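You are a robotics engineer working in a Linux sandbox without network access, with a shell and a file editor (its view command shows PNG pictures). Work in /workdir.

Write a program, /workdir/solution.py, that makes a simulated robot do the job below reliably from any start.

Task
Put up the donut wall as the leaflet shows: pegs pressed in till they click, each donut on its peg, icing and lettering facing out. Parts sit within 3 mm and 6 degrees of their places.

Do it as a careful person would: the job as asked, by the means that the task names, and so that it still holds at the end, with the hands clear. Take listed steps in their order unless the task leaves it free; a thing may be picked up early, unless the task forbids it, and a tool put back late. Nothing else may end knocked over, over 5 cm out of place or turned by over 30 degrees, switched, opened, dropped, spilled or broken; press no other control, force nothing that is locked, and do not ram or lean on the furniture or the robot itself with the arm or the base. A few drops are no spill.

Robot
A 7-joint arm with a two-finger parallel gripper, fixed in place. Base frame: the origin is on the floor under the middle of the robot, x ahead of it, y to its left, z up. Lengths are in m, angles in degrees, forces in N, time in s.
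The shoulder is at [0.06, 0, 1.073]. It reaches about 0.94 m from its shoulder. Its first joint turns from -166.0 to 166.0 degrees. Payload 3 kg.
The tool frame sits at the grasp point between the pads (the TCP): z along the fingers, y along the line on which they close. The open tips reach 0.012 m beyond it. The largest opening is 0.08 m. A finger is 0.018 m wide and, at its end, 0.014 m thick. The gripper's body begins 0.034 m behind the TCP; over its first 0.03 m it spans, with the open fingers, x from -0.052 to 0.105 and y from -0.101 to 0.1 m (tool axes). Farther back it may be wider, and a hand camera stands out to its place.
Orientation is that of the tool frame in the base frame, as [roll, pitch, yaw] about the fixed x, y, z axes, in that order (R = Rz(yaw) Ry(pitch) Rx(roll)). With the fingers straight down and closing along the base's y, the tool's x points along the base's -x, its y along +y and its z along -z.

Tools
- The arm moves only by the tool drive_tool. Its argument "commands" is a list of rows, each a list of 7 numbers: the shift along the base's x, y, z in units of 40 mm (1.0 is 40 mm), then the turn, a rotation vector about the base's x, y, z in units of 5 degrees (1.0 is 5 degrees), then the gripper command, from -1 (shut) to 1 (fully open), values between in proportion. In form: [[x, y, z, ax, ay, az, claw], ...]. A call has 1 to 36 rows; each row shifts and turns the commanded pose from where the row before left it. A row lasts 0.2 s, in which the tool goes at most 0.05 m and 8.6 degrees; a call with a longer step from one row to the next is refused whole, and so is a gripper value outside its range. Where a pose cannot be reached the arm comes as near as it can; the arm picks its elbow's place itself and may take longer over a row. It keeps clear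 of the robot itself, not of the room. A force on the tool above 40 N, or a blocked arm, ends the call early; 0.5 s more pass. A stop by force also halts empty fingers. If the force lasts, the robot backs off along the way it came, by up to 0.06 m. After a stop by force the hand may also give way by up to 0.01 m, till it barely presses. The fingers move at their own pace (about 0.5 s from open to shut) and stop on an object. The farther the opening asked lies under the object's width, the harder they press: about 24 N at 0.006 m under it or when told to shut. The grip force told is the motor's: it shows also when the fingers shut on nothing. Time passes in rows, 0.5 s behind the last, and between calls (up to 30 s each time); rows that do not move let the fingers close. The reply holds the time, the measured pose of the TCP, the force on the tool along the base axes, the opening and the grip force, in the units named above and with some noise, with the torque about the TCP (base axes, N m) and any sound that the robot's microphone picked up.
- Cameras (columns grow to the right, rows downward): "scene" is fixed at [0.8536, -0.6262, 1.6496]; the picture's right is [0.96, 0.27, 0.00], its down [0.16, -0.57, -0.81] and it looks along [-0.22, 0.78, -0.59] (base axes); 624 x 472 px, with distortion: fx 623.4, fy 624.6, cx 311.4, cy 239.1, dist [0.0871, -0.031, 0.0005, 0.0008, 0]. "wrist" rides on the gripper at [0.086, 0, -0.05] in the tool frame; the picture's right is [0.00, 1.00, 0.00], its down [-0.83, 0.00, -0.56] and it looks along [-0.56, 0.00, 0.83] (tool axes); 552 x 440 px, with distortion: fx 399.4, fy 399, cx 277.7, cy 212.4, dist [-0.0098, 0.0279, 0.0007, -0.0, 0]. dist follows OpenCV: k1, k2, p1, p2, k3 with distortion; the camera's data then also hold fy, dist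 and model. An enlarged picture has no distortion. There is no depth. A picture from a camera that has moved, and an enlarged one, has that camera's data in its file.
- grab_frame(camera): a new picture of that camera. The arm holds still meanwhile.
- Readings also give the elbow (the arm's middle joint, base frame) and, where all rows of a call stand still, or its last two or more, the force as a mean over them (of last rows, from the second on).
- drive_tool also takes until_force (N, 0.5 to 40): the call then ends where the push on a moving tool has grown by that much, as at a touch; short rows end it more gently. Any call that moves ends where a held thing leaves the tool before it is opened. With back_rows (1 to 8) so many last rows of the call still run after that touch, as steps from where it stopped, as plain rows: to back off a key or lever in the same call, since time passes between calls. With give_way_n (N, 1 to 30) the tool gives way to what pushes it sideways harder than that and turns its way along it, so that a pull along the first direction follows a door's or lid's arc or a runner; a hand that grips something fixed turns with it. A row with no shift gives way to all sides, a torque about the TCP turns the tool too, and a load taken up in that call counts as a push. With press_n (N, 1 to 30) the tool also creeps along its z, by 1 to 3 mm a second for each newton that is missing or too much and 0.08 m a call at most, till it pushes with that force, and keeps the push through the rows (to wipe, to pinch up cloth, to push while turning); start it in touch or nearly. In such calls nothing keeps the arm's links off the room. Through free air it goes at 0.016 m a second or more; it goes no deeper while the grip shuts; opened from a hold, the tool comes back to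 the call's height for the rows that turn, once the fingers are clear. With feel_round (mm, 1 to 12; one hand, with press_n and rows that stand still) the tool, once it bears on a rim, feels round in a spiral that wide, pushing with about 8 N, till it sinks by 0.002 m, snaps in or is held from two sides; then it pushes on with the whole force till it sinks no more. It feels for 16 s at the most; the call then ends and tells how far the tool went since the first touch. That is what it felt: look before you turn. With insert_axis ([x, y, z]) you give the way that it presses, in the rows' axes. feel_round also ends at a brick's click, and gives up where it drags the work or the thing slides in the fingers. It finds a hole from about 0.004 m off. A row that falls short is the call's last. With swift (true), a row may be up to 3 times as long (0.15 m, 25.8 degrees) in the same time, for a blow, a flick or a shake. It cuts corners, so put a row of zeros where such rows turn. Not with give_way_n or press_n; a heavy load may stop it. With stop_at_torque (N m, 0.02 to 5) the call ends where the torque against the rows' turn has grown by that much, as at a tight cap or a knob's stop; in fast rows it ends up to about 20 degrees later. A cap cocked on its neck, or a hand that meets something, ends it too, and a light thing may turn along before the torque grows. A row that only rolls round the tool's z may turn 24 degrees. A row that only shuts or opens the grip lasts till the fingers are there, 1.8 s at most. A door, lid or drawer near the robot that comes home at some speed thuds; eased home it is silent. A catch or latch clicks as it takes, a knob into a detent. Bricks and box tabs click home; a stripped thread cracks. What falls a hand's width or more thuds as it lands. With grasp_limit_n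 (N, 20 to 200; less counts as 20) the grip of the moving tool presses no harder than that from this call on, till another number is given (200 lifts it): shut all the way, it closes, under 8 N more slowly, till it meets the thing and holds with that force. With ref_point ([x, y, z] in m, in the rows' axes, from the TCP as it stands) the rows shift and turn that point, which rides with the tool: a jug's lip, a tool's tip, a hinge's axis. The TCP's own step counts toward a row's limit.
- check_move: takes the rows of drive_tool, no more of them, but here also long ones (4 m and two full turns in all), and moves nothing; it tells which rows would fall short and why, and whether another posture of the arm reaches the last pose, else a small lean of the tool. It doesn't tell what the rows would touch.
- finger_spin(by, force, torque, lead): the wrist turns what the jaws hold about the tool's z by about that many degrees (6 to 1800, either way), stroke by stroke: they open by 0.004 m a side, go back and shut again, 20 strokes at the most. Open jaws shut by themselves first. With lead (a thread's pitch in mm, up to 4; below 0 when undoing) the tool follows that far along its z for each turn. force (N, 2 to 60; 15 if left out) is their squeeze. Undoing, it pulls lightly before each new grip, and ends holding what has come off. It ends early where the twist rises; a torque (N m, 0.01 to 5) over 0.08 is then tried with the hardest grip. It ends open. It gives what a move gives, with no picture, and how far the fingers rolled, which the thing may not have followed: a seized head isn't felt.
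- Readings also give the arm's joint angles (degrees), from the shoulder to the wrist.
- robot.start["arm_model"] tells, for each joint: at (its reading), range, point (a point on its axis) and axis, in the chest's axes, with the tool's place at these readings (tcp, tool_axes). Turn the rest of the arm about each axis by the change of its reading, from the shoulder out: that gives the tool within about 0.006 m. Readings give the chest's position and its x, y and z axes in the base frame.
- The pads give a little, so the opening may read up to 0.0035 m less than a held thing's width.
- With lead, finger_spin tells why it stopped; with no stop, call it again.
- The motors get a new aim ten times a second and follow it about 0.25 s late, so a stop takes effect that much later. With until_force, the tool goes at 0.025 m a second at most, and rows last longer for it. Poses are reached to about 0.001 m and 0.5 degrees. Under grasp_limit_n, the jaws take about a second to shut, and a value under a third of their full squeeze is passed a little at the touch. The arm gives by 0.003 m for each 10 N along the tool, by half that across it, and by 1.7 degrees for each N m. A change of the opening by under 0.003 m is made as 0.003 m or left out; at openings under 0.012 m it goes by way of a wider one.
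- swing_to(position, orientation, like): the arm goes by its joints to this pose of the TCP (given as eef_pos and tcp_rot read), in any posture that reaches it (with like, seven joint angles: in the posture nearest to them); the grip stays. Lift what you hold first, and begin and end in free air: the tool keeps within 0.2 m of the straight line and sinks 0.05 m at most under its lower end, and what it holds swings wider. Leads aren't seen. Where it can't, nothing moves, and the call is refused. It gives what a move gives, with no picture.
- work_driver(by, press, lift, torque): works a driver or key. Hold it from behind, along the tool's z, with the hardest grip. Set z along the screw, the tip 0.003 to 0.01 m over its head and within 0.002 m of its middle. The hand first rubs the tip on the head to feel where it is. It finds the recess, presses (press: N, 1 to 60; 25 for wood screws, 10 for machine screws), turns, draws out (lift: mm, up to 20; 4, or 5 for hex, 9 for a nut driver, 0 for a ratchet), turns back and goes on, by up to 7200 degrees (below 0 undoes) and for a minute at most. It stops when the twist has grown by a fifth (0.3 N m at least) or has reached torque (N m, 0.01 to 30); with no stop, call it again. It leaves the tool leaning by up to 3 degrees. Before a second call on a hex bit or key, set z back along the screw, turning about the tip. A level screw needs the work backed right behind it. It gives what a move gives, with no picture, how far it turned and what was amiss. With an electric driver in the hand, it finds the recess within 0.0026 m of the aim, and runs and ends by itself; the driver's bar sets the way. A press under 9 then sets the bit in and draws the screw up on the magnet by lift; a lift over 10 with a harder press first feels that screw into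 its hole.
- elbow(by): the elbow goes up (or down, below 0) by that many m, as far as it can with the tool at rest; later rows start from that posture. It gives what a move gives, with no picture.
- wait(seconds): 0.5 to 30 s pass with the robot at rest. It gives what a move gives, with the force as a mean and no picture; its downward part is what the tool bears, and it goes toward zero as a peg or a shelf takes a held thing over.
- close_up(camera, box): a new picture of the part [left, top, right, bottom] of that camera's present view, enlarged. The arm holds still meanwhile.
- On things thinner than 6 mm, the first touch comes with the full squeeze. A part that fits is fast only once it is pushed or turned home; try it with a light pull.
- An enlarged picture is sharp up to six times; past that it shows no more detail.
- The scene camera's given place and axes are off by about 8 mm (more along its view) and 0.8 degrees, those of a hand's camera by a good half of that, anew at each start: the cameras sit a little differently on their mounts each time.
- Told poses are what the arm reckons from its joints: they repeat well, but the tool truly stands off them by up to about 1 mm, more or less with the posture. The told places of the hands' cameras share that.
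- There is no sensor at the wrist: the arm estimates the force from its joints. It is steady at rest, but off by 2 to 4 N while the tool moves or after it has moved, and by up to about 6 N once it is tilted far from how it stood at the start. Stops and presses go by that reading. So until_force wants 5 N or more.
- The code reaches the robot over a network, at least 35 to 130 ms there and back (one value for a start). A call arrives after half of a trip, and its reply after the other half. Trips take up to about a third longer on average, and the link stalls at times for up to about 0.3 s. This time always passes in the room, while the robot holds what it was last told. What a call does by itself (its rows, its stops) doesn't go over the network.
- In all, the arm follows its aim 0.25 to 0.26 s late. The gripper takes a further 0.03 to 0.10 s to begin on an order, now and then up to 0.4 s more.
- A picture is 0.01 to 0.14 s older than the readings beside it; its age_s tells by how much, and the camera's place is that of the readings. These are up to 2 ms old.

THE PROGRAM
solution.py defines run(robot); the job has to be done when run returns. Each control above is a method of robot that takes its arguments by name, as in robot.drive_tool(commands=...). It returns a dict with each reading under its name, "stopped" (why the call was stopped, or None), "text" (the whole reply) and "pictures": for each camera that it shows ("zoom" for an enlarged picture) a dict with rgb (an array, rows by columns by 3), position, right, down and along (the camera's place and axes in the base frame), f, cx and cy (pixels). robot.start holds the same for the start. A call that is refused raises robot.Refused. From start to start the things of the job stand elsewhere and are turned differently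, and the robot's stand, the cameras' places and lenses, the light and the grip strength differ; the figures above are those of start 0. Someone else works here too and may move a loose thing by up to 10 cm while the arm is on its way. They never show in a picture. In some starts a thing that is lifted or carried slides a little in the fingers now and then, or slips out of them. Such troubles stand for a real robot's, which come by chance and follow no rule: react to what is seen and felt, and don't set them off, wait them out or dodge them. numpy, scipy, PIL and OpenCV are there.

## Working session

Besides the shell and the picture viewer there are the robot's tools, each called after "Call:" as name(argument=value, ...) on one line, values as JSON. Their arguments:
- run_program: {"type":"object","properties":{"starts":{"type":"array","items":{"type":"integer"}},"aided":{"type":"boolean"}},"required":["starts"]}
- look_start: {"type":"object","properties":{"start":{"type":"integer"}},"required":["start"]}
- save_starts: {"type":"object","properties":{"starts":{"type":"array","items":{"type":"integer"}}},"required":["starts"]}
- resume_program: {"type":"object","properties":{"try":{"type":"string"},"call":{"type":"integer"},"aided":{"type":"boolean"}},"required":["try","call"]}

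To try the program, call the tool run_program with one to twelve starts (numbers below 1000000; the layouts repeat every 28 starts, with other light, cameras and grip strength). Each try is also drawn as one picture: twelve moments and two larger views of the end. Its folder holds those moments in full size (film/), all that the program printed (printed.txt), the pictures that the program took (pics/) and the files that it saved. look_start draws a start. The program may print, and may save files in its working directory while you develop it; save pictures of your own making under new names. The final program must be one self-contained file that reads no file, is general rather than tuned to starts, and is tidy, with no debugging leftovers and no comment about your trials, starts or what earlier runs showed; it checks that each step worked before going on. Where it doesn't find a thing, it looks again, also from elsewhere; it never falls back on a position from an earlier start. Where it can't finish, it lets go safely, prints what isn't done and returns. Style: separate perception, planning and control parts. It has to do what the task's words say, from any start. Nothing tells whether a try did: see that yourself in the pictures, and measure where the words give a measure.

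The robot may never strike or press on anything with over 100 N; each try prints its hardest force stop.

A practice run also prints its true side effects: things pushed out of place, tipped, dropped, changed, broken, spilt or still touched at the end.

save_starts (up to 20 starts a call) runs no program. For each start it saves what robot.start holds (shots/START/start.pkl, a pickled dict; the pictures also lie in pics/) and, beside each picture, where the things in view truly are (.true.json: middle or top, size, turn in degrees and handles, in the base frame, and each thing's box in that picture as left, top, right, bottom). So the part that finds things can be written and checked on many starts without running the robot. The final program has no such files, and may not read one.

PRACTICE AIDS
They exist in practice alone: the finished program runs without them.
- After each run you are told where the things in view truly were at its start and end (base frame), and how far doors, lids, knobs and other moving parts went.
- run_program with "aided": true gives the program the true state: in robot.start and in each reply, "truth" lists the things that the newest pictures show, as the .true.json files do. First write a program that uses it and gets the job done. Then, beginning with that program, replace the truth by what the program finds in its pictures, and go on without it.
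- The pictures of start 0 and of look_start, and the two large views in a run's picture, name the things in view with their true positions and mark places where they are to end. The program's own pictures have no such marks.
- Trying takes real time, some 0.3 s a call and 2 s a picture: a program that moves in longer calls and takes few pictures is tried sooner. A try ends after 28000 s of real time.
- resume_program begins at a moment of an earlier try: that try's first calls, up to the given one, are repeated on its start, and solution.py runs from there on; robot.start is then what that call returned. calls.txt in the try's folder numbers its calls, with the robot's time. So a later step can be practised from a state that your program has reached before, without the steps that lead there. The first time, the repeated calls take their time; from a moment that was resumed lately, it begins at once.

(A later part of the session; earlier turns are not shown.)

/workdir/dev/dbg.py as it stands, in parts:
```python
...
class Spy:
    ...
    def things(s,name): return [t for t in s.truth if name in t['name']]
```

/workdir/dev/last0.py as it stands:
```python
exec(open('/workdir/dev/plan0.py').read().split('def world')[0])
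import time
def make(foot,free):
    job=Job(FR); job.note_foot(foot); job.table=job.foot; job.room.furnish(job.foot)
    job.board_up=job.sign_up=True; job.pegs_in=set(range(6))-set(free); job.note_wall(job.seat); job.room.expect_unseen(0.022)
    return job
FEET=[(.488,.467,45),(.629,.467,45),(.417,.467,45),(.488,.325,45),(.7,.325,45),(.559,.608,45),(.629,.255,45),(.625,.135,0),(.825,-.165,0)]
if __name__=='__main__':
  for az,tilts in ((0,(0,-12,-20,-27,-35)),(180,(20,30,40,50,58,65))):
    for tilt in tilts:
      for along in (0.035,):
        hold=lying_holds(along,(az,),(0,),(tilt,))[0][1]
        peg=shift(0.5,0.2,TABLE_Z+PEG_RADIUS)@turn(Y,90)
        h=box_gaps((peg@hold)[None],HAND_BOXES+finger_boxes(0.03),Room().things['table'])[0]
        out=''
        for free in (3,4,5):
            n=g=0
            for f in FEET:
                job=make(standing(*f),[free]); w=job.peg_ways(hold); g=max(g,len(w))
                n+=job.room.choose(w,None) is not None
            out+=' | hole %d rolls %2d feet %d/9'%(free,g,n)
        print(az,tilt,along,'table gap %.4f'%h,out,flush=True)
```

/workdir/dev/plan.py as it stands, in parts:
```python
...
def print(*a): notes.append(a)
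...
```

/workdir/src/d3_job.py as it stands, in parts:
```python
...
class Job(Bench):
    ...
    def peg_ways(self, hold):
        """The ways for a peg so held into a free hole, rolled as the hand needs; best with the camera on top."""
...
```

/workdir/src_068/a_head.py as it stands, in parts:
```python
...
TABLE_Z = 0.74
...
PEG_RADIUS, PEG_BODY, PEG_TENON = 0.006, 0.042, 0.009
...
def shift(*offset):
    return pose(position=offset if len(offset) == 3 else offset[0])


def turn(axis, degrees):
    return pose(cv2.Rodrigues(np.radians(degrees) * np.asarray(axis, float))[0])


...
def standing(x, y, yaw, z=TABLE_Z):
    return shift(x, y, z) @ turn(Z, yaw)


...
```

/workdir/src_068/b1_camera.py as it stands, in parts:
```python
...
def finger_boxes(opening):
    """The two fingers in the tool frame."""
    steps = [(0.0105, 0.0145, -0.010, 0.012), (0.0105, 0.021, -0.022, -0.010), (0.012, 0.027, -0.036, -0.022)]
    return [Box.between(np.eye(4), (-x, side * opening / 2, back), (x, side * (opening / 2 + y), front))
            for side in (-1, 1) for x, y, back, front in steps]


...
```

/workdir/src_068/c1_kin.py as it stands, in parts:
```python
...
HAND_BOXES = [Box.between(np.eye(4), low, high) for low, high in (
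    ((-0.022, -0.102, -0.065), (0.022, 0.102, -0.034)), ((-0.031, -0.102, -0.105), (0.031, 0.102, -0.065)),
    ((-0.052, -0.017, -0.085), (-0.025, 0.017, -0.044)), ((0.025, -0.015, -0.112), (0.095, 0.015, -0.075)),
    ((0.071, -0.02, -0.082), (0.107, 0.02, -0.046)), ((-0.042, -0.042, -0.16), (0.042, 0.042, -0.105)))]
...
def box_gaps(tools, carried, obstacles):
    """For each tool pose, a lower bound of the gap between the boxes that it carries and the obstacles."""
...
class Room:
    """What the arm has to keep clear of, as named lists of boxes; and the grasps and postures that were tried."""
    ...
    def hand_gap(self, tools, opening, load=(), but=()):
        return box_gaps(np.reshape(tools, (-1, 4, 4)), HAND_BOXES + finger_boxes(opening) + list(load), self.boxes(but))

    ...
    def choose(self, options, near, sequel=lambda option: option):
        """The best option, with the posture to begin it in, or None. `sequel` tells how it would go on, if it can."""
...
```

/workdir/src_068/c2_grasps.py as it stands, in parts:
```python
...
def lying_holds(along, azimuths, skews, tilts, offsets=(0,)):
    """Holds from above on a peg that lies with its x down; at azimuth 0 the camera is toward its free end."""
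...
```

```bash
cd /workdir && cat > dev/last1.py <<'EOF'
__name__='x'
exec(open('/workdir/dev/last0.py').read())
for tilt in (46,48,50,52,54):
  for along in (0.035,0.038,0.040):
    hold=lying_holds(along,(180,),(0,),(tilt,))[0][1]
    peg=shift(0.5,0.2,TABLE_Z+PEG_RADIUS)@turn(Y,90)
    T=Room().things['table']
    out='fingers %.1f body %.1f'%(1e3*box_gaps((peg@hold)[None],finger_boxes(0.03),T)[0],1e3*box_gaps((peg@hold)[None],HAND_BOXES,T)[0])
    for free in (3,4,5):
        n=0
        for f in FEET:
            job=make(standing(*f),[free]); w=job.peg_ways(hold); n+=job.room.choose(w,None) is not None
        g=max([job.room.hand_gap(o.tools,0.03).min() for o in w]+[0])
        out+=' | hole %d rolls %2d gap %.1f feet %d/9'%(free,len(w),g*1e3,n)
    print(tilt,along,out,flush=True)
EOF
timeout 550 python dev/last1.py; grep -n "def finger_boxes" -A8 src/*.py | cut -d- -f3-; cat dev/resume2.py; sed -n 248,290p src/d3_job.py; sed -n 1,20p src/a_head.py
```

```text
46 0.035 fingers 1.0 body 10.1 | hole 3 rolls  0 gap 0.0 feet 0/9 | hole 4 rolls  0 gap 0.0 feet 0/9 | hole 5 rolls  0 gap 0.0 feet 0/9
46 0.038 fingers 1.0 body 10.1 | hole 3 rolls  1 gap 5.2 feet 9/9 | hole 4 rolls  0 gap 0.0 feet 0/9 | hole 5 rolls  1 gap 5.2 feet 9/9
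46 0.04 fingers 1.0 body 10.1 | hole 3 rolls  1 gap 7.2 feet 9/9 | hole 4 rolls  0 gap 0.0 feet 0/9 | hole 5 rolls  1 gap 7.2 feet 9/9
48 0.035 fingers 1.1 body 7.7 | hole 3 rolls  1 gap 3.5 feet 9/9 | hole 4 rolls  0 gap 0.0 feet 0/9 | hole 5 rolls  1 gap 3.5 feet 9/9
48 0.038 fingers 1.1 body 7.7 | hole 3 rolls  1 gap 6.5 feet 9/9 | hole 4 rolls  0 gap 0.0 feet 0/9 | hole 5 rolls  1 gap 6.5 feet 9/9
48 0.04 fingers 1.1 body 7.7 | hole 3 rolls  1 gap 8.1 feet 9/9 | hole 4 rolls  0 gap 0.0 feet 0/9 | hole 5 rolls  1 gap 8.1 feet 9/9
50 0.035 fingers 1.1 body 5.3 | hole 3 rolls  1 gap 4.9 feet 9/9 | hole 4 rolls  0 gap 0.0 feet 0/9 | hole 5 rolls  1 gap 4.9 feet 9/9
50 0.038 fingers 1.1 body 5.3 | hole 3 rolls  3 gap 7.1 feet 9/9 | hole 4 rolls  0 gap 0.0 feet 0/9 | hole 5 rolls  3 gap 7.1 feet 9/9
50 0.04 fingers 1.1 body 5.3 | hole 3 rolls  4 gap 7.1 feet 9/9 | hole 4 rolls  2 gap 3.0 feet 9/9 | hole 5 rolls  4 gap 7.1 feet 9/9
52 0.035 fingers 1.2 body 3.0 | hole 3 rolls  3 gap 6.1 feet 9/9 | hole 4 rolls  0 gap 0.0 feet 0/9 | hole 5 rolls  3 gap 6.1 feet 9/9
52 0.038 fingers 1.2 body 3.0 | hole 3 rolls  6 gap 8.4 feet 9/9 | hole 4 rolls  5 gap 4.4 feet 9/9 | hole 5 rolls  6 gap 8.4 feet 9/9
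52 0.04 fingers 1.2 body 3.0 | hole 3 rolls  6 gap 10.4 feet 9/9 | hole 4 rolls  5 gap 6.4 feet 9/9 | hole 5 rolls  6 gap 10.4 feet 9/9
54 0.035 fingers 1.4 body 0.7 | hole 3 rolls  6 gap 9.3 feet 9/9 | hole 4 rolls  5 gap 5.3 feet 9/9 | hole 5 rolls  6 gap 9.3 feet 9/9
54 0.038 fingers 1.4 body 0.7 | hole 3 rolls  6 gap 12.3 feet 9/9 | hole 4 rolls  5 gap 8.3 feet 9/9 | hole 5 rolls  6 gap 12.3 feet 9/9
54 0.04 fingers 1.4 body 0.7 | hole 3 rolls  6 gap 14.3 feet 9/9 | hole 4 rolls  5 gap 10.3 feet 9/9 | hole 5 rolls  6 gap 14.3 feet 9/9
src/b1_camera.py:52:def finger_boxes(opening):
    """The two fingers in the tool frame."""
    steps = [(0.0105, 0.0145, -0.010, 0.012), (0.0105, 0.021, -0.022, -0.010), (0.012, 0.027, -0.036, -0.022)]
    return [Box.between(np.eye(4), (-x, side * opening / 2, back), (x, side * (opening / 2 + y), front))
            for side in (-1, 1) for x, y, back, front in steps]


def board_boxes(board):
    return [Box.on(board, BOARD), Box.on(board @ shift(0, 0, BOARD[2]), TAB)]
"""python dev/resume2.py run 'foot pose code' 'cal pics' 'state code' 'action code': dev build going on from a moment of an unaided run"""
exec(open('/workdir/dev/off.py').read())
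job,pic,ns=offline(sys.argv[1],eval(sys.argv[2]),eval(sys.argv[3])); p=pic(ns[1]); gain=(p.rgb.sum((0,1))/p.raw.sum((0,1)))
src=''.join(open(f).read() for f in sorted(glob.glob('src/*.py')))+open('dev/dbg.py').read()
dev=open('dev/run_dev.py').read()
setup='''job.note_foot(np.array(%r)); job.table=job.foot; job.room.furnish(job.foot); job.arm.mount=np.array(%r); job.arm.gain=np.array(%r)
    job.room.expect_unseen(0.022); job.board_up=job.sign_up=True
    %s; job.note_wall(job.seat); job.arm.width=job.arm.opening
    try: %s'''%(job.foot.tolist(),p.mount.tolist(),gain.tolist(),sys.argv[4],sys.argv[5])
open('solution.py','w').write(src+dev.replace('try: job.do()',setup))
        options = grasps(room.supposing(sign=[Box.on(sign, SIGN)]), sign, holds, 0.05, 0.06, 0.05)
        return room.choose(options, self.arm.joints,
                           lambda option: room.choose(self.sign_way(option.hold), option.joints))

    def take_sign(self, option, width):
        """Returns the hold in which the sign ends up."""
        arm, up = self.arm, np.abs(self.sign[2, :3]).round(1)
        arm.travel(option.joints)
        picture = self.look()
        sign = fit_sign(picture, self.sign, np.r_[0.003 * (1 - up), up], 0.005)
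        if sign is None and not lies_there(picture, sign_shape(), self.sign):
            raise Trouble("the sign is not where it was")
        tool = (self.sign if sign is None else sign) @ option.hold
        sign, self.sign_handled = tool @ inverse(pinched(option.hold)), True
        self.pinch(tool, width, between_fingers(SIGN, option.hold), [Box.on(sign, SIGN)], upright=sign[2, 2] > 0.9)
        hold = inverse(sign) @ arm.tool
        self.room.things["sign"] = []
        arm.move(shift(0, 0, 0.05) @ arm.aim, speed=0.1)
        return hold

    def fetch_sign(self):
        """Brings the sign to a handier spot. One that has fallen is stood on end, to be taken upright from there."""
        upright, table = self.sign[2, 2] > 0.9, self.see_table()
        later = self.room.supposing(board=board_boxes(self.seat), sign=[])
        for width, back in ((0.075, 0.06), (0.07, 0.05), (0.062, 0.04)):
            options = grasps(self.room, self.sign, SIGN_FETCHES if upright else SIGN_END_HOLDS, width, back, 0.05)
            option, spot = self.plan_move(table, options,
                                          lambda hold: (np.eye(4) if upright else on_end(hold), pinched(hold)),
                                          lambda sign: [Box.on(sign, SIGN)], lambda sign: self.sign_grasp(later, sign))
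            if option:
                self.take_sign(option, width)
                self.put_down(spot)
                self.note_sign(spot.hold)
                self.sign_handled = not upright
                return
        raise Trouble("the sign is out of reach")

    def ready_sign(self):
        """Fetches the sign beforehand if the board, once it is up, would be in the way."""
        self.note_sign(self.find_fallen_sign() if self.sign_handled else self.find_standing_sign(everywhere=False))
        if self.sign is not None and not self.sign_grasp(self.room.supposing(board=board_boxes(self.seat)), self.sign):
            self.fetch_sign()

"""Puts up the donut wall: board into the foot, sign on its tab, six pegs, six donuts.

Poses are 4 x 4 matrices in the base frame; lengths are in m and angles in degrees, but for the
planner's joint vectors, which are in radians. The frames of the foot, the board and the sign have
their origin in the middle of the underside, x away from the onlooker, y to the left and z up.
A peg's frame lies in its shoulder and a donut's in its middle, with z out of the wall.
"""
import collections
import contextlib
import copy
import functools
import itertools
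import warnings

import cv2
import numpy as np
from scipy import ndimage
from scipy.spatial.transform import Rotation

# ------------------------------------------------------------------------------------------------
```

```bash
cd /workdir && cat dev/dbg.py; sed -n '/# The whole/,$p' src/d3_job.py
```

```text
import json, io, contextlib
class Spy:
    """wraps the robot: keeps truth and an index of pictures"""
    def __init__(s,robot):
        s._r=robot; s.start=robot.start; s.Refused=robot.Refused; s.n=0; s.index=[]; s.truth=list(robot.start.get('truth',[])); s.tag=''; s.last=robot.start; s.pics=0
    def __getattr__(s,name):
        f=getattr(s._r,name)
        def call(**kw):
            s.n+=1
            step=s.where().split('>begin')[0] if name=='swing_to' and s.arm.load.boxes else ''
            if step in s.drops and s.drops[step][0]>0 and s.rng.random()<s.drops[step][1]:
                s.drops[step][0]-=1; q=s.arm.joints+s.rng.uniform(0.15,1)*(np.radians(kw['like'])-s.arm.joints); T=forward(q)[0]
                s._r.swing_to(position=place(T).tolist(),orientation=Rotation.from_matrix(T[:3,:3]).as_euler('xyz',degrees=True).tolist(),like=np.degrees(q).tolist())
                s._r.drive_tool(commands=[[0,0,0,0,0,0,0.6]]*2); s._r.wait(seconds=1); r=s._r.drive_tool(commands=[[0,0,0,0,0,0,s.arm.width/0.04-1]]*6); s.n+=3
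                r['grip_force']=0.0; s.last=r; s.log('## INJECT %s %s'%(carry(inverse(s.arm.room.middle),place(T)).round(3),r['text'].count('thud'))); return r
            try: r=f(**kw)
            except s.Refused as e: s.log('%d REFUSED %s %s'%(s.n,name,e)); raise
            if 'eef_pos' in r:
                s.last=r
                extra=[l for l in r['text'].splitlines() if l.startswith(('heard','the tool went'))]
                s.log('%d %s %s t %.0f p %s F %s op %.4f g %.1f q %s %s %s'%(s.n,name,{k:v for k,v in kw.items() if k not in('commands','position','orientation','like','insert_axis')} or '',r['time'],r['eef_pos'],r['force'],r['opening'],r['grip_force'],np.round(r['joint angles']).astype(int).tolist(),(r['stopped'] or '')[:70],extra or ''))
            if r.get('pictures'):
                s.truth=r.get('truth',[]); s.pics+=1
                s.index.append(dict(n=s.n,tag=s.where(),kind=list(r['pictures'])[0],opening=s.last['opening'],truth=s.truth,mount=s.arm.mount.tolist(),gain=np.array(s.arm.gain).tolist()))
                json.dump(s.index,open('index.json','w'))
                s.log('%d PIC #%d %s'%(s.n,s.pics-1,s.where()))
                if kw.get('camera')=='scene':
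                    for t in s.truth:
                        if t['centre'][2]<0.815 and ('ring donut' in t['name'] and (t['tilt']>3 or carry(inverse(s.arm.room.middle),t['centre'])[1]>-0.15) or 'donut sign' in t['name'] or 'donut peg' in t['name'] and t['tilt']>5): s.log('## LIES %s %s tilt %s'%(t['name'][:12],carry(inverse(s.arm.room.middle),t['centre']).round(3),t['tilt']))
            return r
        return call
    arm=None; drops={}; rng=np.random.default_rng(1)
    def where(s):
        import traceback
        return '>'.join(f.name+(':%d'%f.lineno)*0 for f in traceback.extract_stack() if f.name not in('call','where','look','run','<module>','<lambda>','attempt','do','<genexpr>','<listcomp>','hang_donuts') and 'solution' in f.filename)
    def log(s,t):
        with open('log.txt','a') as f: f.write(t+'\n')
    def things(s,name): return [t for t in s.truth if name in t['name']]
    # The whole -----------------------------------------------------------------------------------
    def attempt(self, step, *arguments, tries=6):
        """Tries a step till it works. Returns whether it did."""
        while tries > 0:
            try:
                step(*arguments)
                return True
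            except (Trouble, ArithmeticError, LookupError, ValueError, cv2.error) as trouble:
                print(f"{step.__name__.replace('_', ' ')}: {trouble}")
                if not isinstance(trouble, Trouble): import traceback; print("FAIL", traceback.format_exc())  # DEV
                tries -= 3 if isinstance(trouble, Missing) else 1
                if isinstance(trouble, Dropped):
                    self.arm.rest(2)
                    self.arm.robot.grab_frame(camera="scene")  # DEV
                    self.look()  # DEV
            if self.arm.load.boxes:
                with contextlib.suppress(Trouble):
                    self.put_back()
        return False

    def hang_donuts(self, count):
        """Hangs the donuts that are missing on the first so many pegs, and trues up all that hang."""
        for allowed in (0.0014, 0.0019, 0.0024, 1):
            for index in sorted((self.pegs_in & set(range(count))) - self.donuts_on):
                self.attempt(self.hang_donut, index, tries=9)
            hung = len(self.donuts_on)
            astray = self.inspect(allowed)
            if allowed == 1 or not astray and len(self.donuts_on) == hung:
                break
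            for index, donut in astray.items():
                self.attempt(self.move_donut, index, donut, tries=1)
        if lean_of(self.board) < -0.65 and 1 in self.pegs_in:
            self.attempt(self.right_board, tries=2)
            self.inspect(1)

    def do(self):
        if not all(self.attempt(step) for step in (self.find_the_foot, self.find_the_board, self.calibrate_camera)):
            return
        self.attempt(self.ready_sign, tries=3)
        if not self.attempt(self.put_up_board):
            return
        self.attempt(self.put_up_sign, tries=9)
        for _ in HOLES:
            self.attempt(self.press_peg, tries=9)
        for count in (3, 6):
            self.attempt(self.hang_donuts, count, tries=2)

    def stand_clear(self):
        """Sets down whatever is still held, and takes the hand away from it."""
        with contextlib.suppress(Trouble):
            if self.arm.load.boxes:
                self.put_back()
        with contextlib.suppress(Trouble):
            self.arm.get_clear()

    def undone(self):
        """What is missing from the wall, or amiss on it."""
        holes = range(len(HOLES))
        return (["the board is not in the foot"] * (not self.board_up)
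                + ["the sign is not on its tab"] * (not self.sign_up)
                + [f"peg {index + 1} is not in" for index in holes if index not in self.pegs_in]
                + [f"peg {index + 1} did not click" for index in self.silent_pegs]
                + [f"donut {index + 1} ({ICINGS[index]}) is not hung" for index in holes if index not in self.donuts_on]
                + self.flaws)


def run(robot):
    job = Job(robot)
    try:
        job.do()
    finally:
        job.stand_clear()
        print("Not done: " + "; ".join(job.undone()) if job.undone() else "The donut wall is up.")
```

```bash
cd /workdir && ls . src dev && wc -l src/* && cat src/a_head.py && cat src/d2_bench.py
```

```text
.:
dev
mk.sh
mkfinal.sh
pics
runs
shots
solution.py
src
src_041
src_048
src_068
start0

dev:
a.png
b.png
clasp.py
crops.py
data.py
dbg.py
drops.py
e.py
e1.py
e2.py
e3.py
e4.py
e5.py
e6.py
e7.py
e8.py
e9.py
ends042.py
ends048.py
ends068.py
explib.py
final.py
final_031.py
final_041.py
final_048.py
final_068.py
g.png
g1.png
g1.py
g2.png
grid.py
gs.py
inhand.py
kin.py
last0.py
last1.py
lay.py
lib.py
m0.png
m12.png
m18.png
m24.png
m6.png
mont.py
near.py
notes.py
o1.txt
o2.txt
odd.pkl
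off.py
old_d2_job.py
p1.txt
p2.txt
p3.txt
pairs.pkl
pairs.py
pics.py
plan.py
plan0.py
pp.py
presses.py
resume.py
resume2.py
run_dev.py
score.py
seg.sh
show.py
slid2.py
slid3.py
slid_res.npy
sub.py
t1.py
t10.py
t103.py
t104s.py
t106.py
t11.py
t111.py
t111s.py
t113.py
t113b.py
t12.py
t13.py
t14.py
t15.py
t16.py
t17.py
t18.py
t19.py
t2.py
t20.py
t21.py
t219.py
t219b.py
t22.py
t23.py
t24.py
t25.py
t26.py
t27.py
t28.py
t29.py
t3.py
t30.py
t31.py
t32.py
t33.py
t34.py
t35.py
t36.py
t37.py
t38.py
t39.py
t4.py
t40.py
t41.py
t42.py
t43.py
t5.py
t50.py
t51.py
t52.pkl
t52.py
t53.py
t54.py
t55.py
t56.py
t57.py
t58.py
t59.py
t6.py
t60.py
t61.py
t62.py
t63.py
t64.py
t65.py
t66.py
t7.py
t70.py
t71.py
t8.py
t80.py
t81.py
t9.py
t90.py
thung.py
tsign.py
tsign2.py
tspr.py
verdict.py
vis.py
wrap.py
x1.py
x2.py
x3.py
x4.py

src:
a_head.py
b1_camera.py
b2_things.py
b3_small.py
b4_wall.py
b5_fallen.py
c1_kin.py
c2_grasps.py
d1_arm.py
d2_bench.py
d3_job.py
   139 src/a_head.py
   323 src/b1_camera.py
   181 src/b2_things.py
   176 src/b3_small.py
   102 src/b4_wall.py
   162 src/b5_fallen.py
   291 src/c1_kin.py
   192 src/c2_grasps.py
   163 src/d1_arm.py
   197 src/d2_bench.py
   798 src/d3_job.py
  2724 total
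"""Puts up the donut wall: board into the foot, sign on its tab, six pegs, six donuts.

Poses are 4 x 4 matrices in the base frame; lengths are in m and angles in degrees, but for the
planner's joint vectors, which are in radians. The frames of the foot, the board and the sign have
their origin in the middle of the underside, x away from the onlooker, y to the left and z up.
A peg's frame lies in its shoulder and a donut's in its middle, with z out of the wall.
"""
import collections
import contextlib
import copy
import functools
import itertools
import warnings

import cv2
import numpy as np
from scipy import ndimage
from scipy.spatial.transform import Rotation

# ------------------------------------------------------------------------------------------------
# The kit and the leaflet's plan
# ------------------------------------------------------------------------------------------------
TABLE_Z = 0.74
FOOT = np.array([0.140, 0.290, 0.032])
SLOT = np.array([0.0128, 0.261, 0.024])
SLOT_X = -0.004
BOARD = np.array([0.012, 0.260, 0.200])
TAB = np.array([0.010, 0.060, 0.016])
BOARD_HOLDER = np.array([0.080, 0.120, 0.035])
SIGN = np.array([0.020, 0.130, 0.042])
PEG_RADIUS, PEG_BODY, PEG_TENON = 0.006, 0.042, 0.009
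PEG_SIZE = np.array([2 * PEG_RADIUS, 2 * PEG_RADIUS, PEG_BODY + PEG_TENON])
PEG_HOLDER = np.array([0.084, 0.136, 0.016])
PEG_PITCH = 0.048
DONUT_RADIUS, DONUT_HOLE, DONUT_HEIGHT = 0.027, 0.0087, 0.020
DONUT_STANDOFF, DONUT_SAG = 0.0165, 0.0027
HOLE_RADIUS = 0.00425
HOLES = [(y, z) for z in (0.158, 0.082) for y in (0.085, 0.0, -0.085)]
PEG_ORDER = [5, 4, 3, 1, 2, 0]
ICINGS = ["pink", "brown", "white", "white", "pink", "brown"]

X, Y, Z = np.eye(3)


class Trouble(Exception):
    """A step did not work."""


class Missing(Trouble):
    """A thing was looked for everywhere in vain."""


# ------------------------------------------------------------------------------------------------
# Geometry
# ------------------------------------------------------------------------------------------------
def unit(v):
    return v / np.maximum(np.linalg.norm(v, axis=-1, keepdims=True), 1e-12)


def pose(rotation=np.eye(3), position=(0, 0, 0)):
    result = np.eye(4)
    result[:3, :3], result[:3, 3] = rotation, position
    return result


def shift(*offset):
    return pose(position=offset if len(offset) == 3 else offset[0])


def turn(axis, degrees):
    return pose(cv2.Rodrigues(np.radians(degrees) * np.asarray(axis, float))[0])


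def inverse(frame):
    return pose(frame[:3, :3].T, -frame[:3, :3].T @ frame[:3, 3])


def carry(frame, points):
    return np.asarray(points) @ frame[:3, :3].T + frame[:3, 3]


def place(frame):
    return frame[:3, 3]


def nudge(step):
    """The small motion that a shift (m) and a rotation vector (degrees) stand for."""
    return pose(cv2.Rodrigues(np.radians(np.asarray(step[3:6], float)))[0], step[:3])


def difference(start, end):
    """Shift and rotation vector (degrees) from one pose to another, in base axes."""
    rotation = Rotation.from_matrix(end[:3, :3] @ start[:3, :3].T)
    return place(end) - place(start), rotation.as_rotvec(degrees=True)


def apart(first, second):
    """Distance and angle between two poses."""
    return tuple(np.linalg.norm(part) for part in difference(first, second))


def standing(x, y, yaw, z=TABLE_Z):
    return shift(x, y, z) @ turn(Z, yaw)


def heading(vector):
    return np.degrees(np.arctan2(vector[1], vector[0]))


def bearing(degrees):
    return np.array([np.cos(np.radians(degrees)), np.sin(np.radians(degrees)), 0.0])


def either_way(*values):
    return (0, *values, *(-value for value in values))


def along_axis(axis, position):
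    """A pose whose z is the given axis."""
    axis = unit(axis)
    side = unit(np.cross(axis, X if abs(axis[0]) < 0.9 else Y))
    return pose(np.c_[np.cross(side, axis), side, axis], position)


def on_wall(board, index, standoff=0.0, sag=0.0):
    """The frame of a peg or donut this far out from a hole of the board; its x points up."""
    y, z = HOLES[index]
    return board @ pose(np.c_[Z, Y, -X], (-BOARD[0] / 2 - standoff, y, z - sag))


def donut_place(board, index):
    return on_wall(board, index, DONUT_STANDOFF, DONUT_SAG)


def lean_of(board):
    """How far the board leans back."""
    return -np.degrees(np.arcsin(board[2, 0]))




# ------------------------------------------------------------------------------------------------
# Control: looking and handling
# ------------------------------------------------------------------------------------------------
SURVEY = {"left": (-0.05, 0.30), "right": (-0.08, -0.27), "front": (-0.15, 0.0), "behind": (0.12, 0.16),
          "far left": (-0.08, 0.46), "far right": (-0.15, -0.40)}
SCREENS = ("foot", "board", "board holder", "leaflet", "letters", "hung sign", "hung donuts", "load")


class Bench:
    """The table and what is known to be on it; finds things, takes them and puts them down."""

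    def __init__(self, robot):
        self.room = Room()
        self.arm = Arm(robot, self.room)
        self.table = None
        self.loose_donuts, self.mishaps = [], []

    def look(self, but=()):
        """A picture in which the big things that are known, but for those named, count as hiding the view."""
        picture = self.arm.look()
        things = {**self.room.things, "load": [box.moved(picture.tool) for box in self.arm.load.boxes]}
        return picture.behind([box for name in SCREENS if name not in but for box in things.get(name, [])], 0.003)

    def begin(self, options, sequel=lambda option: option):
        """Goes to the beginning of the best option, and returns that option or None."""
        option = self.room.choose(options, self.arm.joints, sequel)
        if option:
            self.arm.travel(option.joints)
        return option

    def view(self, target, azimuths, elevations, distance, but=()):
        """A picture of the target from the handiest of these directions, or None."""
        for further in (0, 0.06, 0.14):
            if self.begin(views(self.room, target, azimuths, elevations, distance + further)):
                return self.look(but)
        return None

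    def close_views(self, target, distance, elevations=(62, 72, 50), but=()):
        """Pictures of the target, each from another side."""
        azimuths = heading(target - SHOULDER) + np.array([-45, 45, -20, 20, 0, -70, 70, -100, 100, -135, 135, 180])
        for _ in range(3):
            picture = len(azimuths) and self.view(target, azimuths, elevations, distance, but)
            if not picture:
                return
            yield picture
            askew = np.abs(np.sin(np.radians(azimuths - heading(target - picture.eye))))
            azimuths = azimuths[np.argsort(-askew)][:np.sum(askew > 0.6)]

    def survey(self, first, but=(), everywhere=True):
        """Wide pictures of the table: of the parts named first, then of the others, then from other sides."""
        names = list(first) + [name for name in SURVEY if name not in first and everywhere]
        for side, distance in ((0, 0.52), (50, 0.42))[:1 + everywhere]:
            for name in names:
                target = carry(self.table, (*SURVEY[name], 0))
                azimuths = heading(target - SHOULDER) + np.array([side, -side, side + 25, -side - 25])
                picture = self.view(target, azimuths, (78, 70, 62, 54), distance, but)
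                if picture:
                    yield picture

    def note_donuts(self, donuts):
        self.loose_donuts = donuts
        self.room.things["donuts"] = [box for _, donut in donuts for box in donut_boxes(donut)]

    def see_donuts(self, picture):
        """Takes in the loose donuts that the picture shows, and forgets those that it shows to be gone."""
        def gone(face, donut):
            return (picture.shows(carry(donut, grid([-0.03, 0.03], [-0.03, 0.03], [0]))).all()
                    and picture.looks_down_on(place(donut)) and face_of(picture, donut) != face)

        seen = [item for item in find_donuts(picture, [donut for _, donut in self.loose_donuts])
                if self.on_table(item[1])]
        self.note_donuts(seen + [(face, donut) for face, donut in self.loose_donuts
                                 if all(apart(donut, other)[0] > 0.035 for _, other in seen) and not gone(face, donut)])
        return seen

    def other_donuts(self, donut):
        return [(face, other) for face, other in self.loose_donuts if apart(other, donut)[0] > 0.033]

    def find_fallen(self, shape, pictures, known, first=()):
        """Follows up these spots, then the shape's paints in wide pictures. Gives each find with its close pictures."""
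        size, tried = 2 * np.abs(np.concatenate(list(shape.surfaces.values()))).max(), []
        foot, = self.room.things["foot"]
        seen = (spot for picture in pictures for spot in patches(picture, shape, known, foot)[:4])
        for spot in itertools.chain(first, seen):
            if self.on_table(shift(spot)) and all(np.linalg.norm(spot - other) > 0.035 for other in tried):
                tried.append(spot)
                self.room.things["fallen"] = [Box.on(shift(spot - 0.015 * Z), [size + 0.02] * 3)]
                close = list(self.close_views(spot, 0.11 + 1.3 * size, (58, 68, 48)))
                self.room.things["fallen"] = []
                thing = locate(close, shape, spot, known) if len(close) > 1 else None
                if thing is not None:
                    self.see_donuts(close[0])
                    yield thing, close

    def on_table(self, thing):
        return self.room.inside(place(thing)) > -0.015

    def mishaps_at(self, thing):
        """How often something went wrong at the place of this thing."""
        return sum(apart(thing, other)[0] < 0.02 for other in self.mishaps)

    def descend(self, tool, width):
        """Brings the open fingers round a thing; raises if they meet something on the way."""
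        arm = self.arm
        arm.width = width
        self.room.grasps_tried.append(tool)
        arm.move(tool @ shift(0, 0, -0.03))
        before = arm.reading["force"][2]
        arm.toward(tool, 0.05, until_force=8)
        if apart(arm.tool, tool)[0] > 0.003 and arm.reading["stopped"]:
            self.room.grasps_tried += [tool] * 2  # it would meet the same thing again, so it counts threefold
            arm.move(arm.tool @ shift(0, 0, -0.04))
            raise Trouble("the fingers met something")
        bears = arm.reading["force"][2] > before + 4.5
        arm.arrive(shift(0, 0, max(place(arm.tool)[2] - place(tool)[2], 0) + 0.0015) @ tool if bears else tool)

    def hold(self, boxes, present, upright=False):
        """Notes that the things in these boxes are now in the hand."""
        back = inverse(self.arm.tool)
        up = back[:3, 2] if upright else None
        self.arm.load = Load([box.moved(back) for box in boxes], up, present, self.arm.tool)

    def pinch(self, tool, width, thickness, boxes, upright=False):
        """Takes hold of a rigid thing of this thickness."""
        arm = self.arm
        self.descend(tool, width)
        arm.grip(0)
        if abs(arm.opening - thickness) > 0.004:
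            self.let_go(width, 0.06)
            raise Trouble("the fingers missed their hold")
        self.hold(boxes, lambda: arm.opening > 0.005, upright)

    def lift(self, height):
        """Lifts the thing that has just been taken, gently at first."""
        arm = self.arm
        low, high = way_up(self.room, arm.aim, HAND_BOXES + finger_boxes(arm.opening) + arm.load.boxes, height)
        arm.move(low, speed=0.04)
        arm.move(high)

    def let_go(self, width, back):
        """Opens the fingers and draws the hand back along them."""
        self.arm.load = Load()
        self.arm.grip(width)
        with contextlib.suppress(Trouble):
            self.arm.move(self.arm.aim @ shift(0, 0, -back))

    def set_down(self, tool):
        """Lowers the held thing from above this pose of the tool till it stands, and lets go of it."""
        self.arm.toward(shift(0, 0, -0.002) @ tool, 0.05, until_force=6)
        self.let_go(min(self.arm.opening + 0.022, 0.08), 0.06)

    def put_back(self):
        """Returns the held thing to where it was taken; failing that, sets it down where it is."""
        arm, origin = self.arm, self.arm.load.origin
        try:
            if np.linalg.norm((place(arm.tool) - place(origin))[:2]) > 0.003:
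                option = self.begin([Option(cost, [shift(0, 0, rise) @ origin, origin])
                                     for cost, rise in ((0, 0.08), (2, 0.05))])
                if option:
                    arm.arrive(shift(0, 0, -0.005) @ option.tools[0])
        finally:
            if arm.load.boxes:
                self.set_down(shift(0, 0, (place(origin) - place(arm.tool))[2]) @ arm.tool)

    def see_table(self):
        """A wide picture of the table before the foot."""
        picture = next(self.survey(["front"]), None)
        if not picture:
            raise Trouble("found no view of the table")
        self.see_donuts(picture)
        return picture

    def plan_move(self, table, options, resting, boxes, sequel=lambda thing: True):
        """One of these grasps, and a place that is free in the picture and from which the sequel is possible; or Nones.

        `resting` turns a grasp's hold into the thing's pose over a spot and the hold in which it is let go there.
        """
        clearance, room, places = clearance_in(table), self.room.supposing(unseen=[], sign=[]), {}

        def place_for(option):
            rest, hold = resting(option.hold)
            key = (rest @ hold).round(3).tobytes(), rest.round(3).tobytes()
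            if key not in places:
                spots = [spot._replace(hold=spot.hold @ rest)
                         for spot in free_places(room, clearance, rest @ hold, boxes(rest))]
                places[key] = room.choose_first(spots, option.joints, lambda spot: sequel(spot.hold))[0]
            return places[key]

        return self.room.choose_first(options, self.arm.joints, place_for)

    def put_down(self, option):
        """Sets the held thing down in one of the free places."""
        self.arm.travel(option.joints)
        self.arm.move(shift(0, 0, 0.025) @ option.tools[1])
        self.set_down(option.tools[1])
```

```bash
cd /workdir && cat src/c2_grasps.py && cat dev/last0.py && cat dev/off.py
```

```text
# ------------------------------------------------------------------------------------------------
# Planning: views, grasps and ways into place
# ------------------------------------------------------------------------------------------------
# How far the board can rock in its slot.
ROCK = 2.0
# Azimuths from straight ahead, elevations, distance and roll.
CALIBRATION_VIEWS = [((0, 25, -25), (74, 66), 0.5, 0), ((0,), (60, 52), 0.32, 0), ((-90, -65), (62, 70, 80), 0.28, 0),
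                     ((0,), (70, 62, 54), 0.30, 180), ((90, 65), (62, 70, 80), 0.28, 0)]


def viewpoint(target, azimuth, elevation, distance, roll=0.0):
    """The tool pose from which the camera looks at the target, along this azimuth and so steeply down.

    With no roll the hand rides under the camera's far side; with a roll of 180, under its near side.
    """
    along = bearing(azimuth) * np.cos(np.radians(elevation)) - Z * np.sin(np.radians(elevation))
    right = bearing(azimuth + 90)
    camera = pose(np.c_[right, np.cross(along, right), along], target - distance * along)
    return camera @ turn(Z, roll) @ inverse(CAMERA)


def downward(position, azimuth):
    """The tool pose with the fingers straight down and the camera toward this azimuth."""
    return pose(np.c_[bearing(azimuth), bearing(azimuth - 90), -Z], position)


def views(room, target, azimuths, elevations, distance):
    """Unblocked views of the target. Azimuths and elevations come in the order of preference."""
    options = [Option(0.12 * (i + j), [viewpoint(target, azimuth, elevation, distance, roll)])
               for i, azimuth in enumerate(azimuths) for j, elevation in enumerate(elevations) for roll in (0, 180)]
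    gaps = room.hand_gap([option.tools[0] for option in options], 0.08)
    tall = [box for name in ("board", "leaflet") for box in room.things.get(name, []) if not box.holds(target, 0.02)]
    return [option for option, gap in zip(options, gaps)
            if gap > 0.02 and not any(box.hides(place(option.tools[0] @ CAMERA), target) for box in tall)]


def grasps(room, thing, holds, opening, back, lift):
    """The ways to take a thing: from `back` behind the hold, then up by `lift`.

    `holds` are pairs of a cost and the tool's pose in the thing's frame. Tight and repeated ones cost more.
    """
    tools = np.array([thing @ hold for _, hold in holds])
    holds, tools = list(itertools.compress(holds, within_reach(tools))), tools[within_reach(tools)]
    if not holds:
        return []
    paths = [tools @ shift(0, 0, -back * share) for share in (1, 0.5, 0.2, 0)]
    gaps = np.min([room.hand_gap(path, opening, but=("unseen", "table")) for path in paths], 0)
    above = box_gaps(tools, HAND_BOXES + finger_boxes(opening), room.things["table"])
    repeats = sum(((np.linalg.norm(tools[:, :3, 3] - place(tried), axis=1) < 0.015)
                   & (np.abs(tools[:, :3, 1] @ tried[:3, 1]) > 0.95)
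                   & (tools[:, :3, 2] @ tried[:3, 2] > 0.9) for tried in room.grasps_tried), np.zeros(len(tools)))
    return [Option(cost + 60 * max(0.012 - gap, 0) + 1.5 * repeat, [start, tool, shift(0, 0, lift) @ tool], hold)
            for (cost, hold), start, tool, gap, height, repeat in zip(holds, paths[0], tools, gaps, above, repeats)
            if gap > 0.002 and height > 0.0005]


def edge_holds(heights, offsets, tilts, skews=(0,), rolls=(0,)):
    """Holds from above on a thing that is thin along its x: off its middle, tilted in its plane, askew to it."""
    return [(12 * abs(offset) + 0.03 * abs(tilt) + 0.02 * abs(skew) + 0.04 * abs(roll) + 60 * (height - heights[0]),
             downward((0, offset, height), side + skew) @ turn(Y, tilt) @ turn(X, roll))
            for height, offset, side, tilt, skew, roll
            in itertools.product(heights, offsets, (90, -90), tilts, skews, rolls)]


def pinched(hold):
    """The hold on a light, boxy thing once the shutting fingers have turned it square to them."""
    axis = np.cross(hold[:3, 1], max([X, Y, Z, -X, -Y, -Z], key=lambda normal: normal @ hold[:3, 1]))
    return pose(turn(unit(axis), np.degrees(np.arcsin(np.linalg.norm(axis))))[:3, :3] @ hold[:3, :3], place(hold))


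def between_fingers(size, hold):
    """The width of a boxy thing in this hold."""
    return size[np.argmax(np.abs(hold[:3, 1]))]


def round_holds(height, tilts=(0,)):
    """Holds from above on a round thing, from every side; tilted ones are shallower."""
    return [(0.06 * abs(tilt),
             downward((0, 0, 0), azimuth) @ turn(Y, tilt) @ shift(0, 0, -height - 0.00012 * abs(tilt)))
            for azimuth in range(0, 360, 15) for tilt in tilts]


def lying_holds(along, azimuths, skews, tilts, offsets=(0,)):
    """Holds from above on a peg that lies with its x down; at azimuth 0 the camera is toward its free end."""
    return [(0.02 * abs(tilt) + 0.04 * abs(skew) + 600 * spare + 150 * abs(offset), shift(0, 0, along) @ turn(Y, -90)
             @ downward((0, 0, 0.007 + 0.00012 * min(abs(tilt), 30) + spare), azimuth + skew) @ shift(offset, 0, 0)
             @ turn(Y, tilt))
            for azimuth, skew, tilt, offset, spare
            in itertools.product(azimuths, skews, tilts, offsets, (0.0003, 0.0015, 0.003))]


BOARD_HOLDS = [(cost + 100 * abs(hold[1, 3]), hold)
               for cost, hold in edge_holds((0.190, 0.194, 0.198), either_way(0.02), either_way(8, 16, 24, 32, 40))]
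SIGN_HOLDS = edge_holds((0.033, 0.037), either_way(0.02), either_way(10, 20, 30))
SIGN_FETCHES = edge_holds((0.030, 0.037), either_way(0.017, 0.034, 0.048), (-20, 0, 20, 28, 35, 42), either_way(20, 32),
                          either_way(12, 21, 28))
PEG_HOLDS_BY_TILT = [[(0.15 * tilt, downward((0, 0, PEG_BODY - 0.008), azimuth) @ turn(Y, -tilt))
                      for azimuth in range(0, 360, 15)] for tilt in (0, 10, 20)]
DONUT_HOLDS = round_holds(0.004, (*either_way(12, 24, 36), 48))

# Holds for things that have fallen: near the sign's ends, across a peg, and all round a donut.
SIGN_END_HOLDS = [(2 + 200 * (height - 0.007) + 0.02 * abs(tilt - 45) + 0.08 * abs(skew),
                   shift(SIGN[2] / 2 * Z) @ turn(Y, roll) @ downward((0, 0.05 * end, height), 90 * side + skew)
                   @ turn(Y, -end * side * tilt))
                  for roll, end, side, height, tilt, skew in itertools.product(
                      (0, 90, 180, 270), (1, -1), (1, -1), (0.007, 0.009), (-15, 0, 15, 30, 45, 60), either_way(20))]
FALLEN_PEG_HOLDS = sum(PEG_HOLDS_BY_TILT, lying_holds(0.035, (0,), (0,), (0, -12, -20, -27)))
PEG_FETCHES = (lying_holds(PEG_SIZE[2] / 2 - PEG_TENON, (0, 180), either_way(15, 30), either_way(14, 27))
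               + lying_holds(PEG_SIZE[2] / 2 - PEG_TENON, (90, -90), either_way(5, 12), (*either_way(14, 27), 42, 58),
                             either_way(0.008))
               + [(2, turn(X, 180) @ downward((0, 0, -0.006), azimuth) @ turn(Y, 44)) for azimuth in range(0, 360, 20)])
TURNING_HOLDS = [(200 * back, downward((0, 0, 0), azimuth) @ turn(Y, tilt) @ shift(0, 0, -back))
                 for azimuth in range(0, 360, 15) for tilt in range(-180, 180, 12) for back in (0.002, 0.005, 0.008)]
# Nearly level holds, for a donut that lies on the foot under the pegs, either way up.
LEDGE_HOLDS = [(3 + 200 * back + 100 * height,
                turn(X, flip) @ downward((0, 0, height), azimuth) @ turn(Y, tilt) @ shift(0, 0, -back))
               for flip, azimuth, tilt, height, back
               in itertools.product((0, 180), range(0, 360, 10), (70, 75, 80), (0.0045, 0.006), (0.002, 0.005))]


def upright_hold(hold):
    """The same hold on a round thing, with the thing's frame turned so that the camera is toward its x."""
    return turn(Z, -90 - heading(hold[:, 1])) @ hold


def on_end(hold):
    """The pose over a spot in which the sign stands on one end, with the hand that so holds it at the other."""
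    return shift(SIGN[1] / 2 * Z) @ turn(X, 90 * np.sign(hold[1, 3])) @ shift(-SIGN[2] / 2 * Z)


def on_its_side(hold):
    """The pose over a spot in which a peg lies, and the same hold on it with the hand on top."""
    hold = pinched(hold) if hold[0, 2] > 0.8 else hold
    return shift(PEG_RADIUS * Z) @ turn(Y, 90), turn(Z, -heading(hold[:, 2])) @ hold


def laying(hold):
    """The best pose over a spot in which to let go of a donut so held, so that it ends icing up; and its cost.

    The hand may keep it from lying level or from touching the table; then it topples or sinks the rest of the way.
    """
    hand, ways = np.concatenate([box.filled(1) for box in HAND_BOXES + finger_boxes(0.072)]), []
    for tilt in either_way(15, 30, 45, 55, 62, 68):
        resting = DONUT_HEIGHT / 2 + 0.018 * abs(np.sin(np.radians(tilt))) + 0.002
        height = max(resting, 0.006 - carry(turn(Y, tilt) @ hold, hand)[:, 2].min())
        ways.append((0.03 * abs(tilt) + 150 * (height - resting), shift(0, 0, height) @ turn(Y, tilt)))
    return min(ways, key=lambda way: way[0])


def free_places(room, clearance, hold, boxes):
    """The ways to set a thing down on bare table. The hold and its boxes are given from the spot for it."""
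    outline = np.concatenate([box.filled(0.012) for box in boxes])
    hand = np.concatenate([box.moved(hold).filled(0.02) for box in HAND_BOXES + finger_boxes(0.07)])
    spots = carry(room.middle, grid(np.r_[-0.23:-0.09:0.022], np.r_[-0.4:0.4:0.03], [0]))
    things = [shift(spot) @ turn(Z, yaw) for spot in spots[clearance(spots) > 0.03] for yaw in range(0, 360, 24)]
    spaces = [clearance(carry(thing, outline)).min() * clearance(carry(thing, hand[hand[:, 2] < 0.015])).all()
              for thing in things]
    options = [Option(40 * max(0.04 - space, 0) + 15 * max(0.12 - room.inside(place(thing)), 0)
                      + 3 * abs(np.linalg.norm((place(thing) - SHOULDER)[:2]) - 0.52),
                      [shift(0, 0, 0.06) @ thing @ hold, thing @ hold, thing @ hold @ shift(0, 0, -0.06)], thing)
               for thing, space in zip(things, spaces) if space > 0.008]
    if not options:
        return []
    gaps = room.hand_gap([option.tools[1:] for option in options], 0.07, but=("table", "unseen")).reshape(-1, 2).min(1)
    usable = (gaps > 0.012) & within_reach(np.array([option.tools[1] for option in options]))
    return sorted(itertools.compress(options, usable), key=lambda option: option.cost)[:150]


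def way_up(room, tool, carried, height):
    """The two poses by which the hand lifts what it carries; from under the pegs, it draws it out first."""
    overhead = room.boxes_of("hung pegs", "hung donuts")
    ways = [[shift(rise * Z - out * room.middle[:3, 0]) @ tool for rise in (first, height)]
            for out in (0, 0.015, 0.03, 0.045, 0.06) for first in (0.02, 0.01, 0.004)]

    def gap(way):
        path = np.concatenate([np.linspace(start, end, 8)[1:] for start, end in zip([tool, *way], way)])
        return min(box_gaps(path, carried, overhead).min(), 0.003) if overhead else 0

    return max(ways, key=gap)


def corner_first(side):
    """The board's poses, from its seat, that bring one corner into the slot and then the whole edge.

    The corner is drawn across the slot till it drops in, and along it to its end.
    """
    corner, rim = side * BOARD[1] / 2 * Y, SLOT[2]
    stages = [(-4, -14, 14, 5, 3), (-4, -14, -3, 5, 3), (5, -14, -3.5, 5, 3), (0, -14, -5, 5, 0), (0, -14, -10, 5, 0),
              (0, 4, -10, 5, 0), (0, 4, -11, 0, 0), (0, 1, -17, 0, 0)]
    return [shift(corner + np.array([x, side * y, z]) / 1000 + rim * Z) @ turn(Y, -lean) @ turn(X, -side * tilt)
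            @ shift(-corner)
            for x, y, z, tilt, lean in stages]
exec(open('/workdir/dev/plan0.py').read().split('def world')[0])
import time
def make(foot,free):
    job=Job(FR); job.note_foot(foot); job.table=job.foot; job.room.furnish(job.foot)
    job.board_up=job.sign_up=True; job.pegs_in=set(range(6))-set(free); job.note_wall(job.seat); job.room.expect_unseen(0.022)
    return job
FEET=[(.488,.467,45),(.629,.467,45),(.417,.467,45),(.488,.325,45),(.7,.325,45),(.559,.608,45),(.629,.255,45),(.625,.135,0),(.825,-.165,0)]
if __name__=='__main__':
  for az,tilts in ((0,(0,-12,-20,-27,-35)),(180,(20,30,40,50,58,65))):
    for tilt in tilts:
      for along in (0.035,):
        hold=lying_holds(along,(az,),(0,),(tilt,))[0][1]
        peg=shift(0.5,0.2,TABLE_Z+PEG_RADIUS)@turn(Y,90)
        h=box_gaps((peg@hold)[None],HAND_BOXES+finger_boxes(0.03),Room().things['table'])[0]
        out=''
        for free in (3,4,5):
            n=g=0
            for f in FEET:
                job=make(standing(*f),[free]); w=job.peg_ways(hold); g=max(g,len(w))
                n+=job.room.choose(w,None) is not None
            out+=' | hole %d rolls %2d feet %d/9'%(free,g,n)
        print(az,tilt,along,'table gap %.4f'%h,out,flush=True)
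"""offline: a Job for an unaided run, calibrated from its own pictures"""
exec(open('/workdir/dev/plan0.py').read().split('def world')[0])
def offline(run,foot,cal):
    fs={int(os.path.basename(f).split('_')[0]):f for f in glob.glob('runs/%s/pics/*_wrist.png'%run)}
    pics=[P(fs[n]) for n in cal]
    g=white_balance(pics,foot); pics=[P(fs[n],gain=g) for n in cal]
    foot,mount,sup=calibrate(pics,foot); g=white_balance([P(fs[n],mount) for n in cal],foot)
    job=Job(FR); job.note_foot(foot); job.table=job.foot; job.room.furnish(job.foot)
    return job,(lambda n:P(fs[n],mount,0.08,g)),sorted(fs)
```

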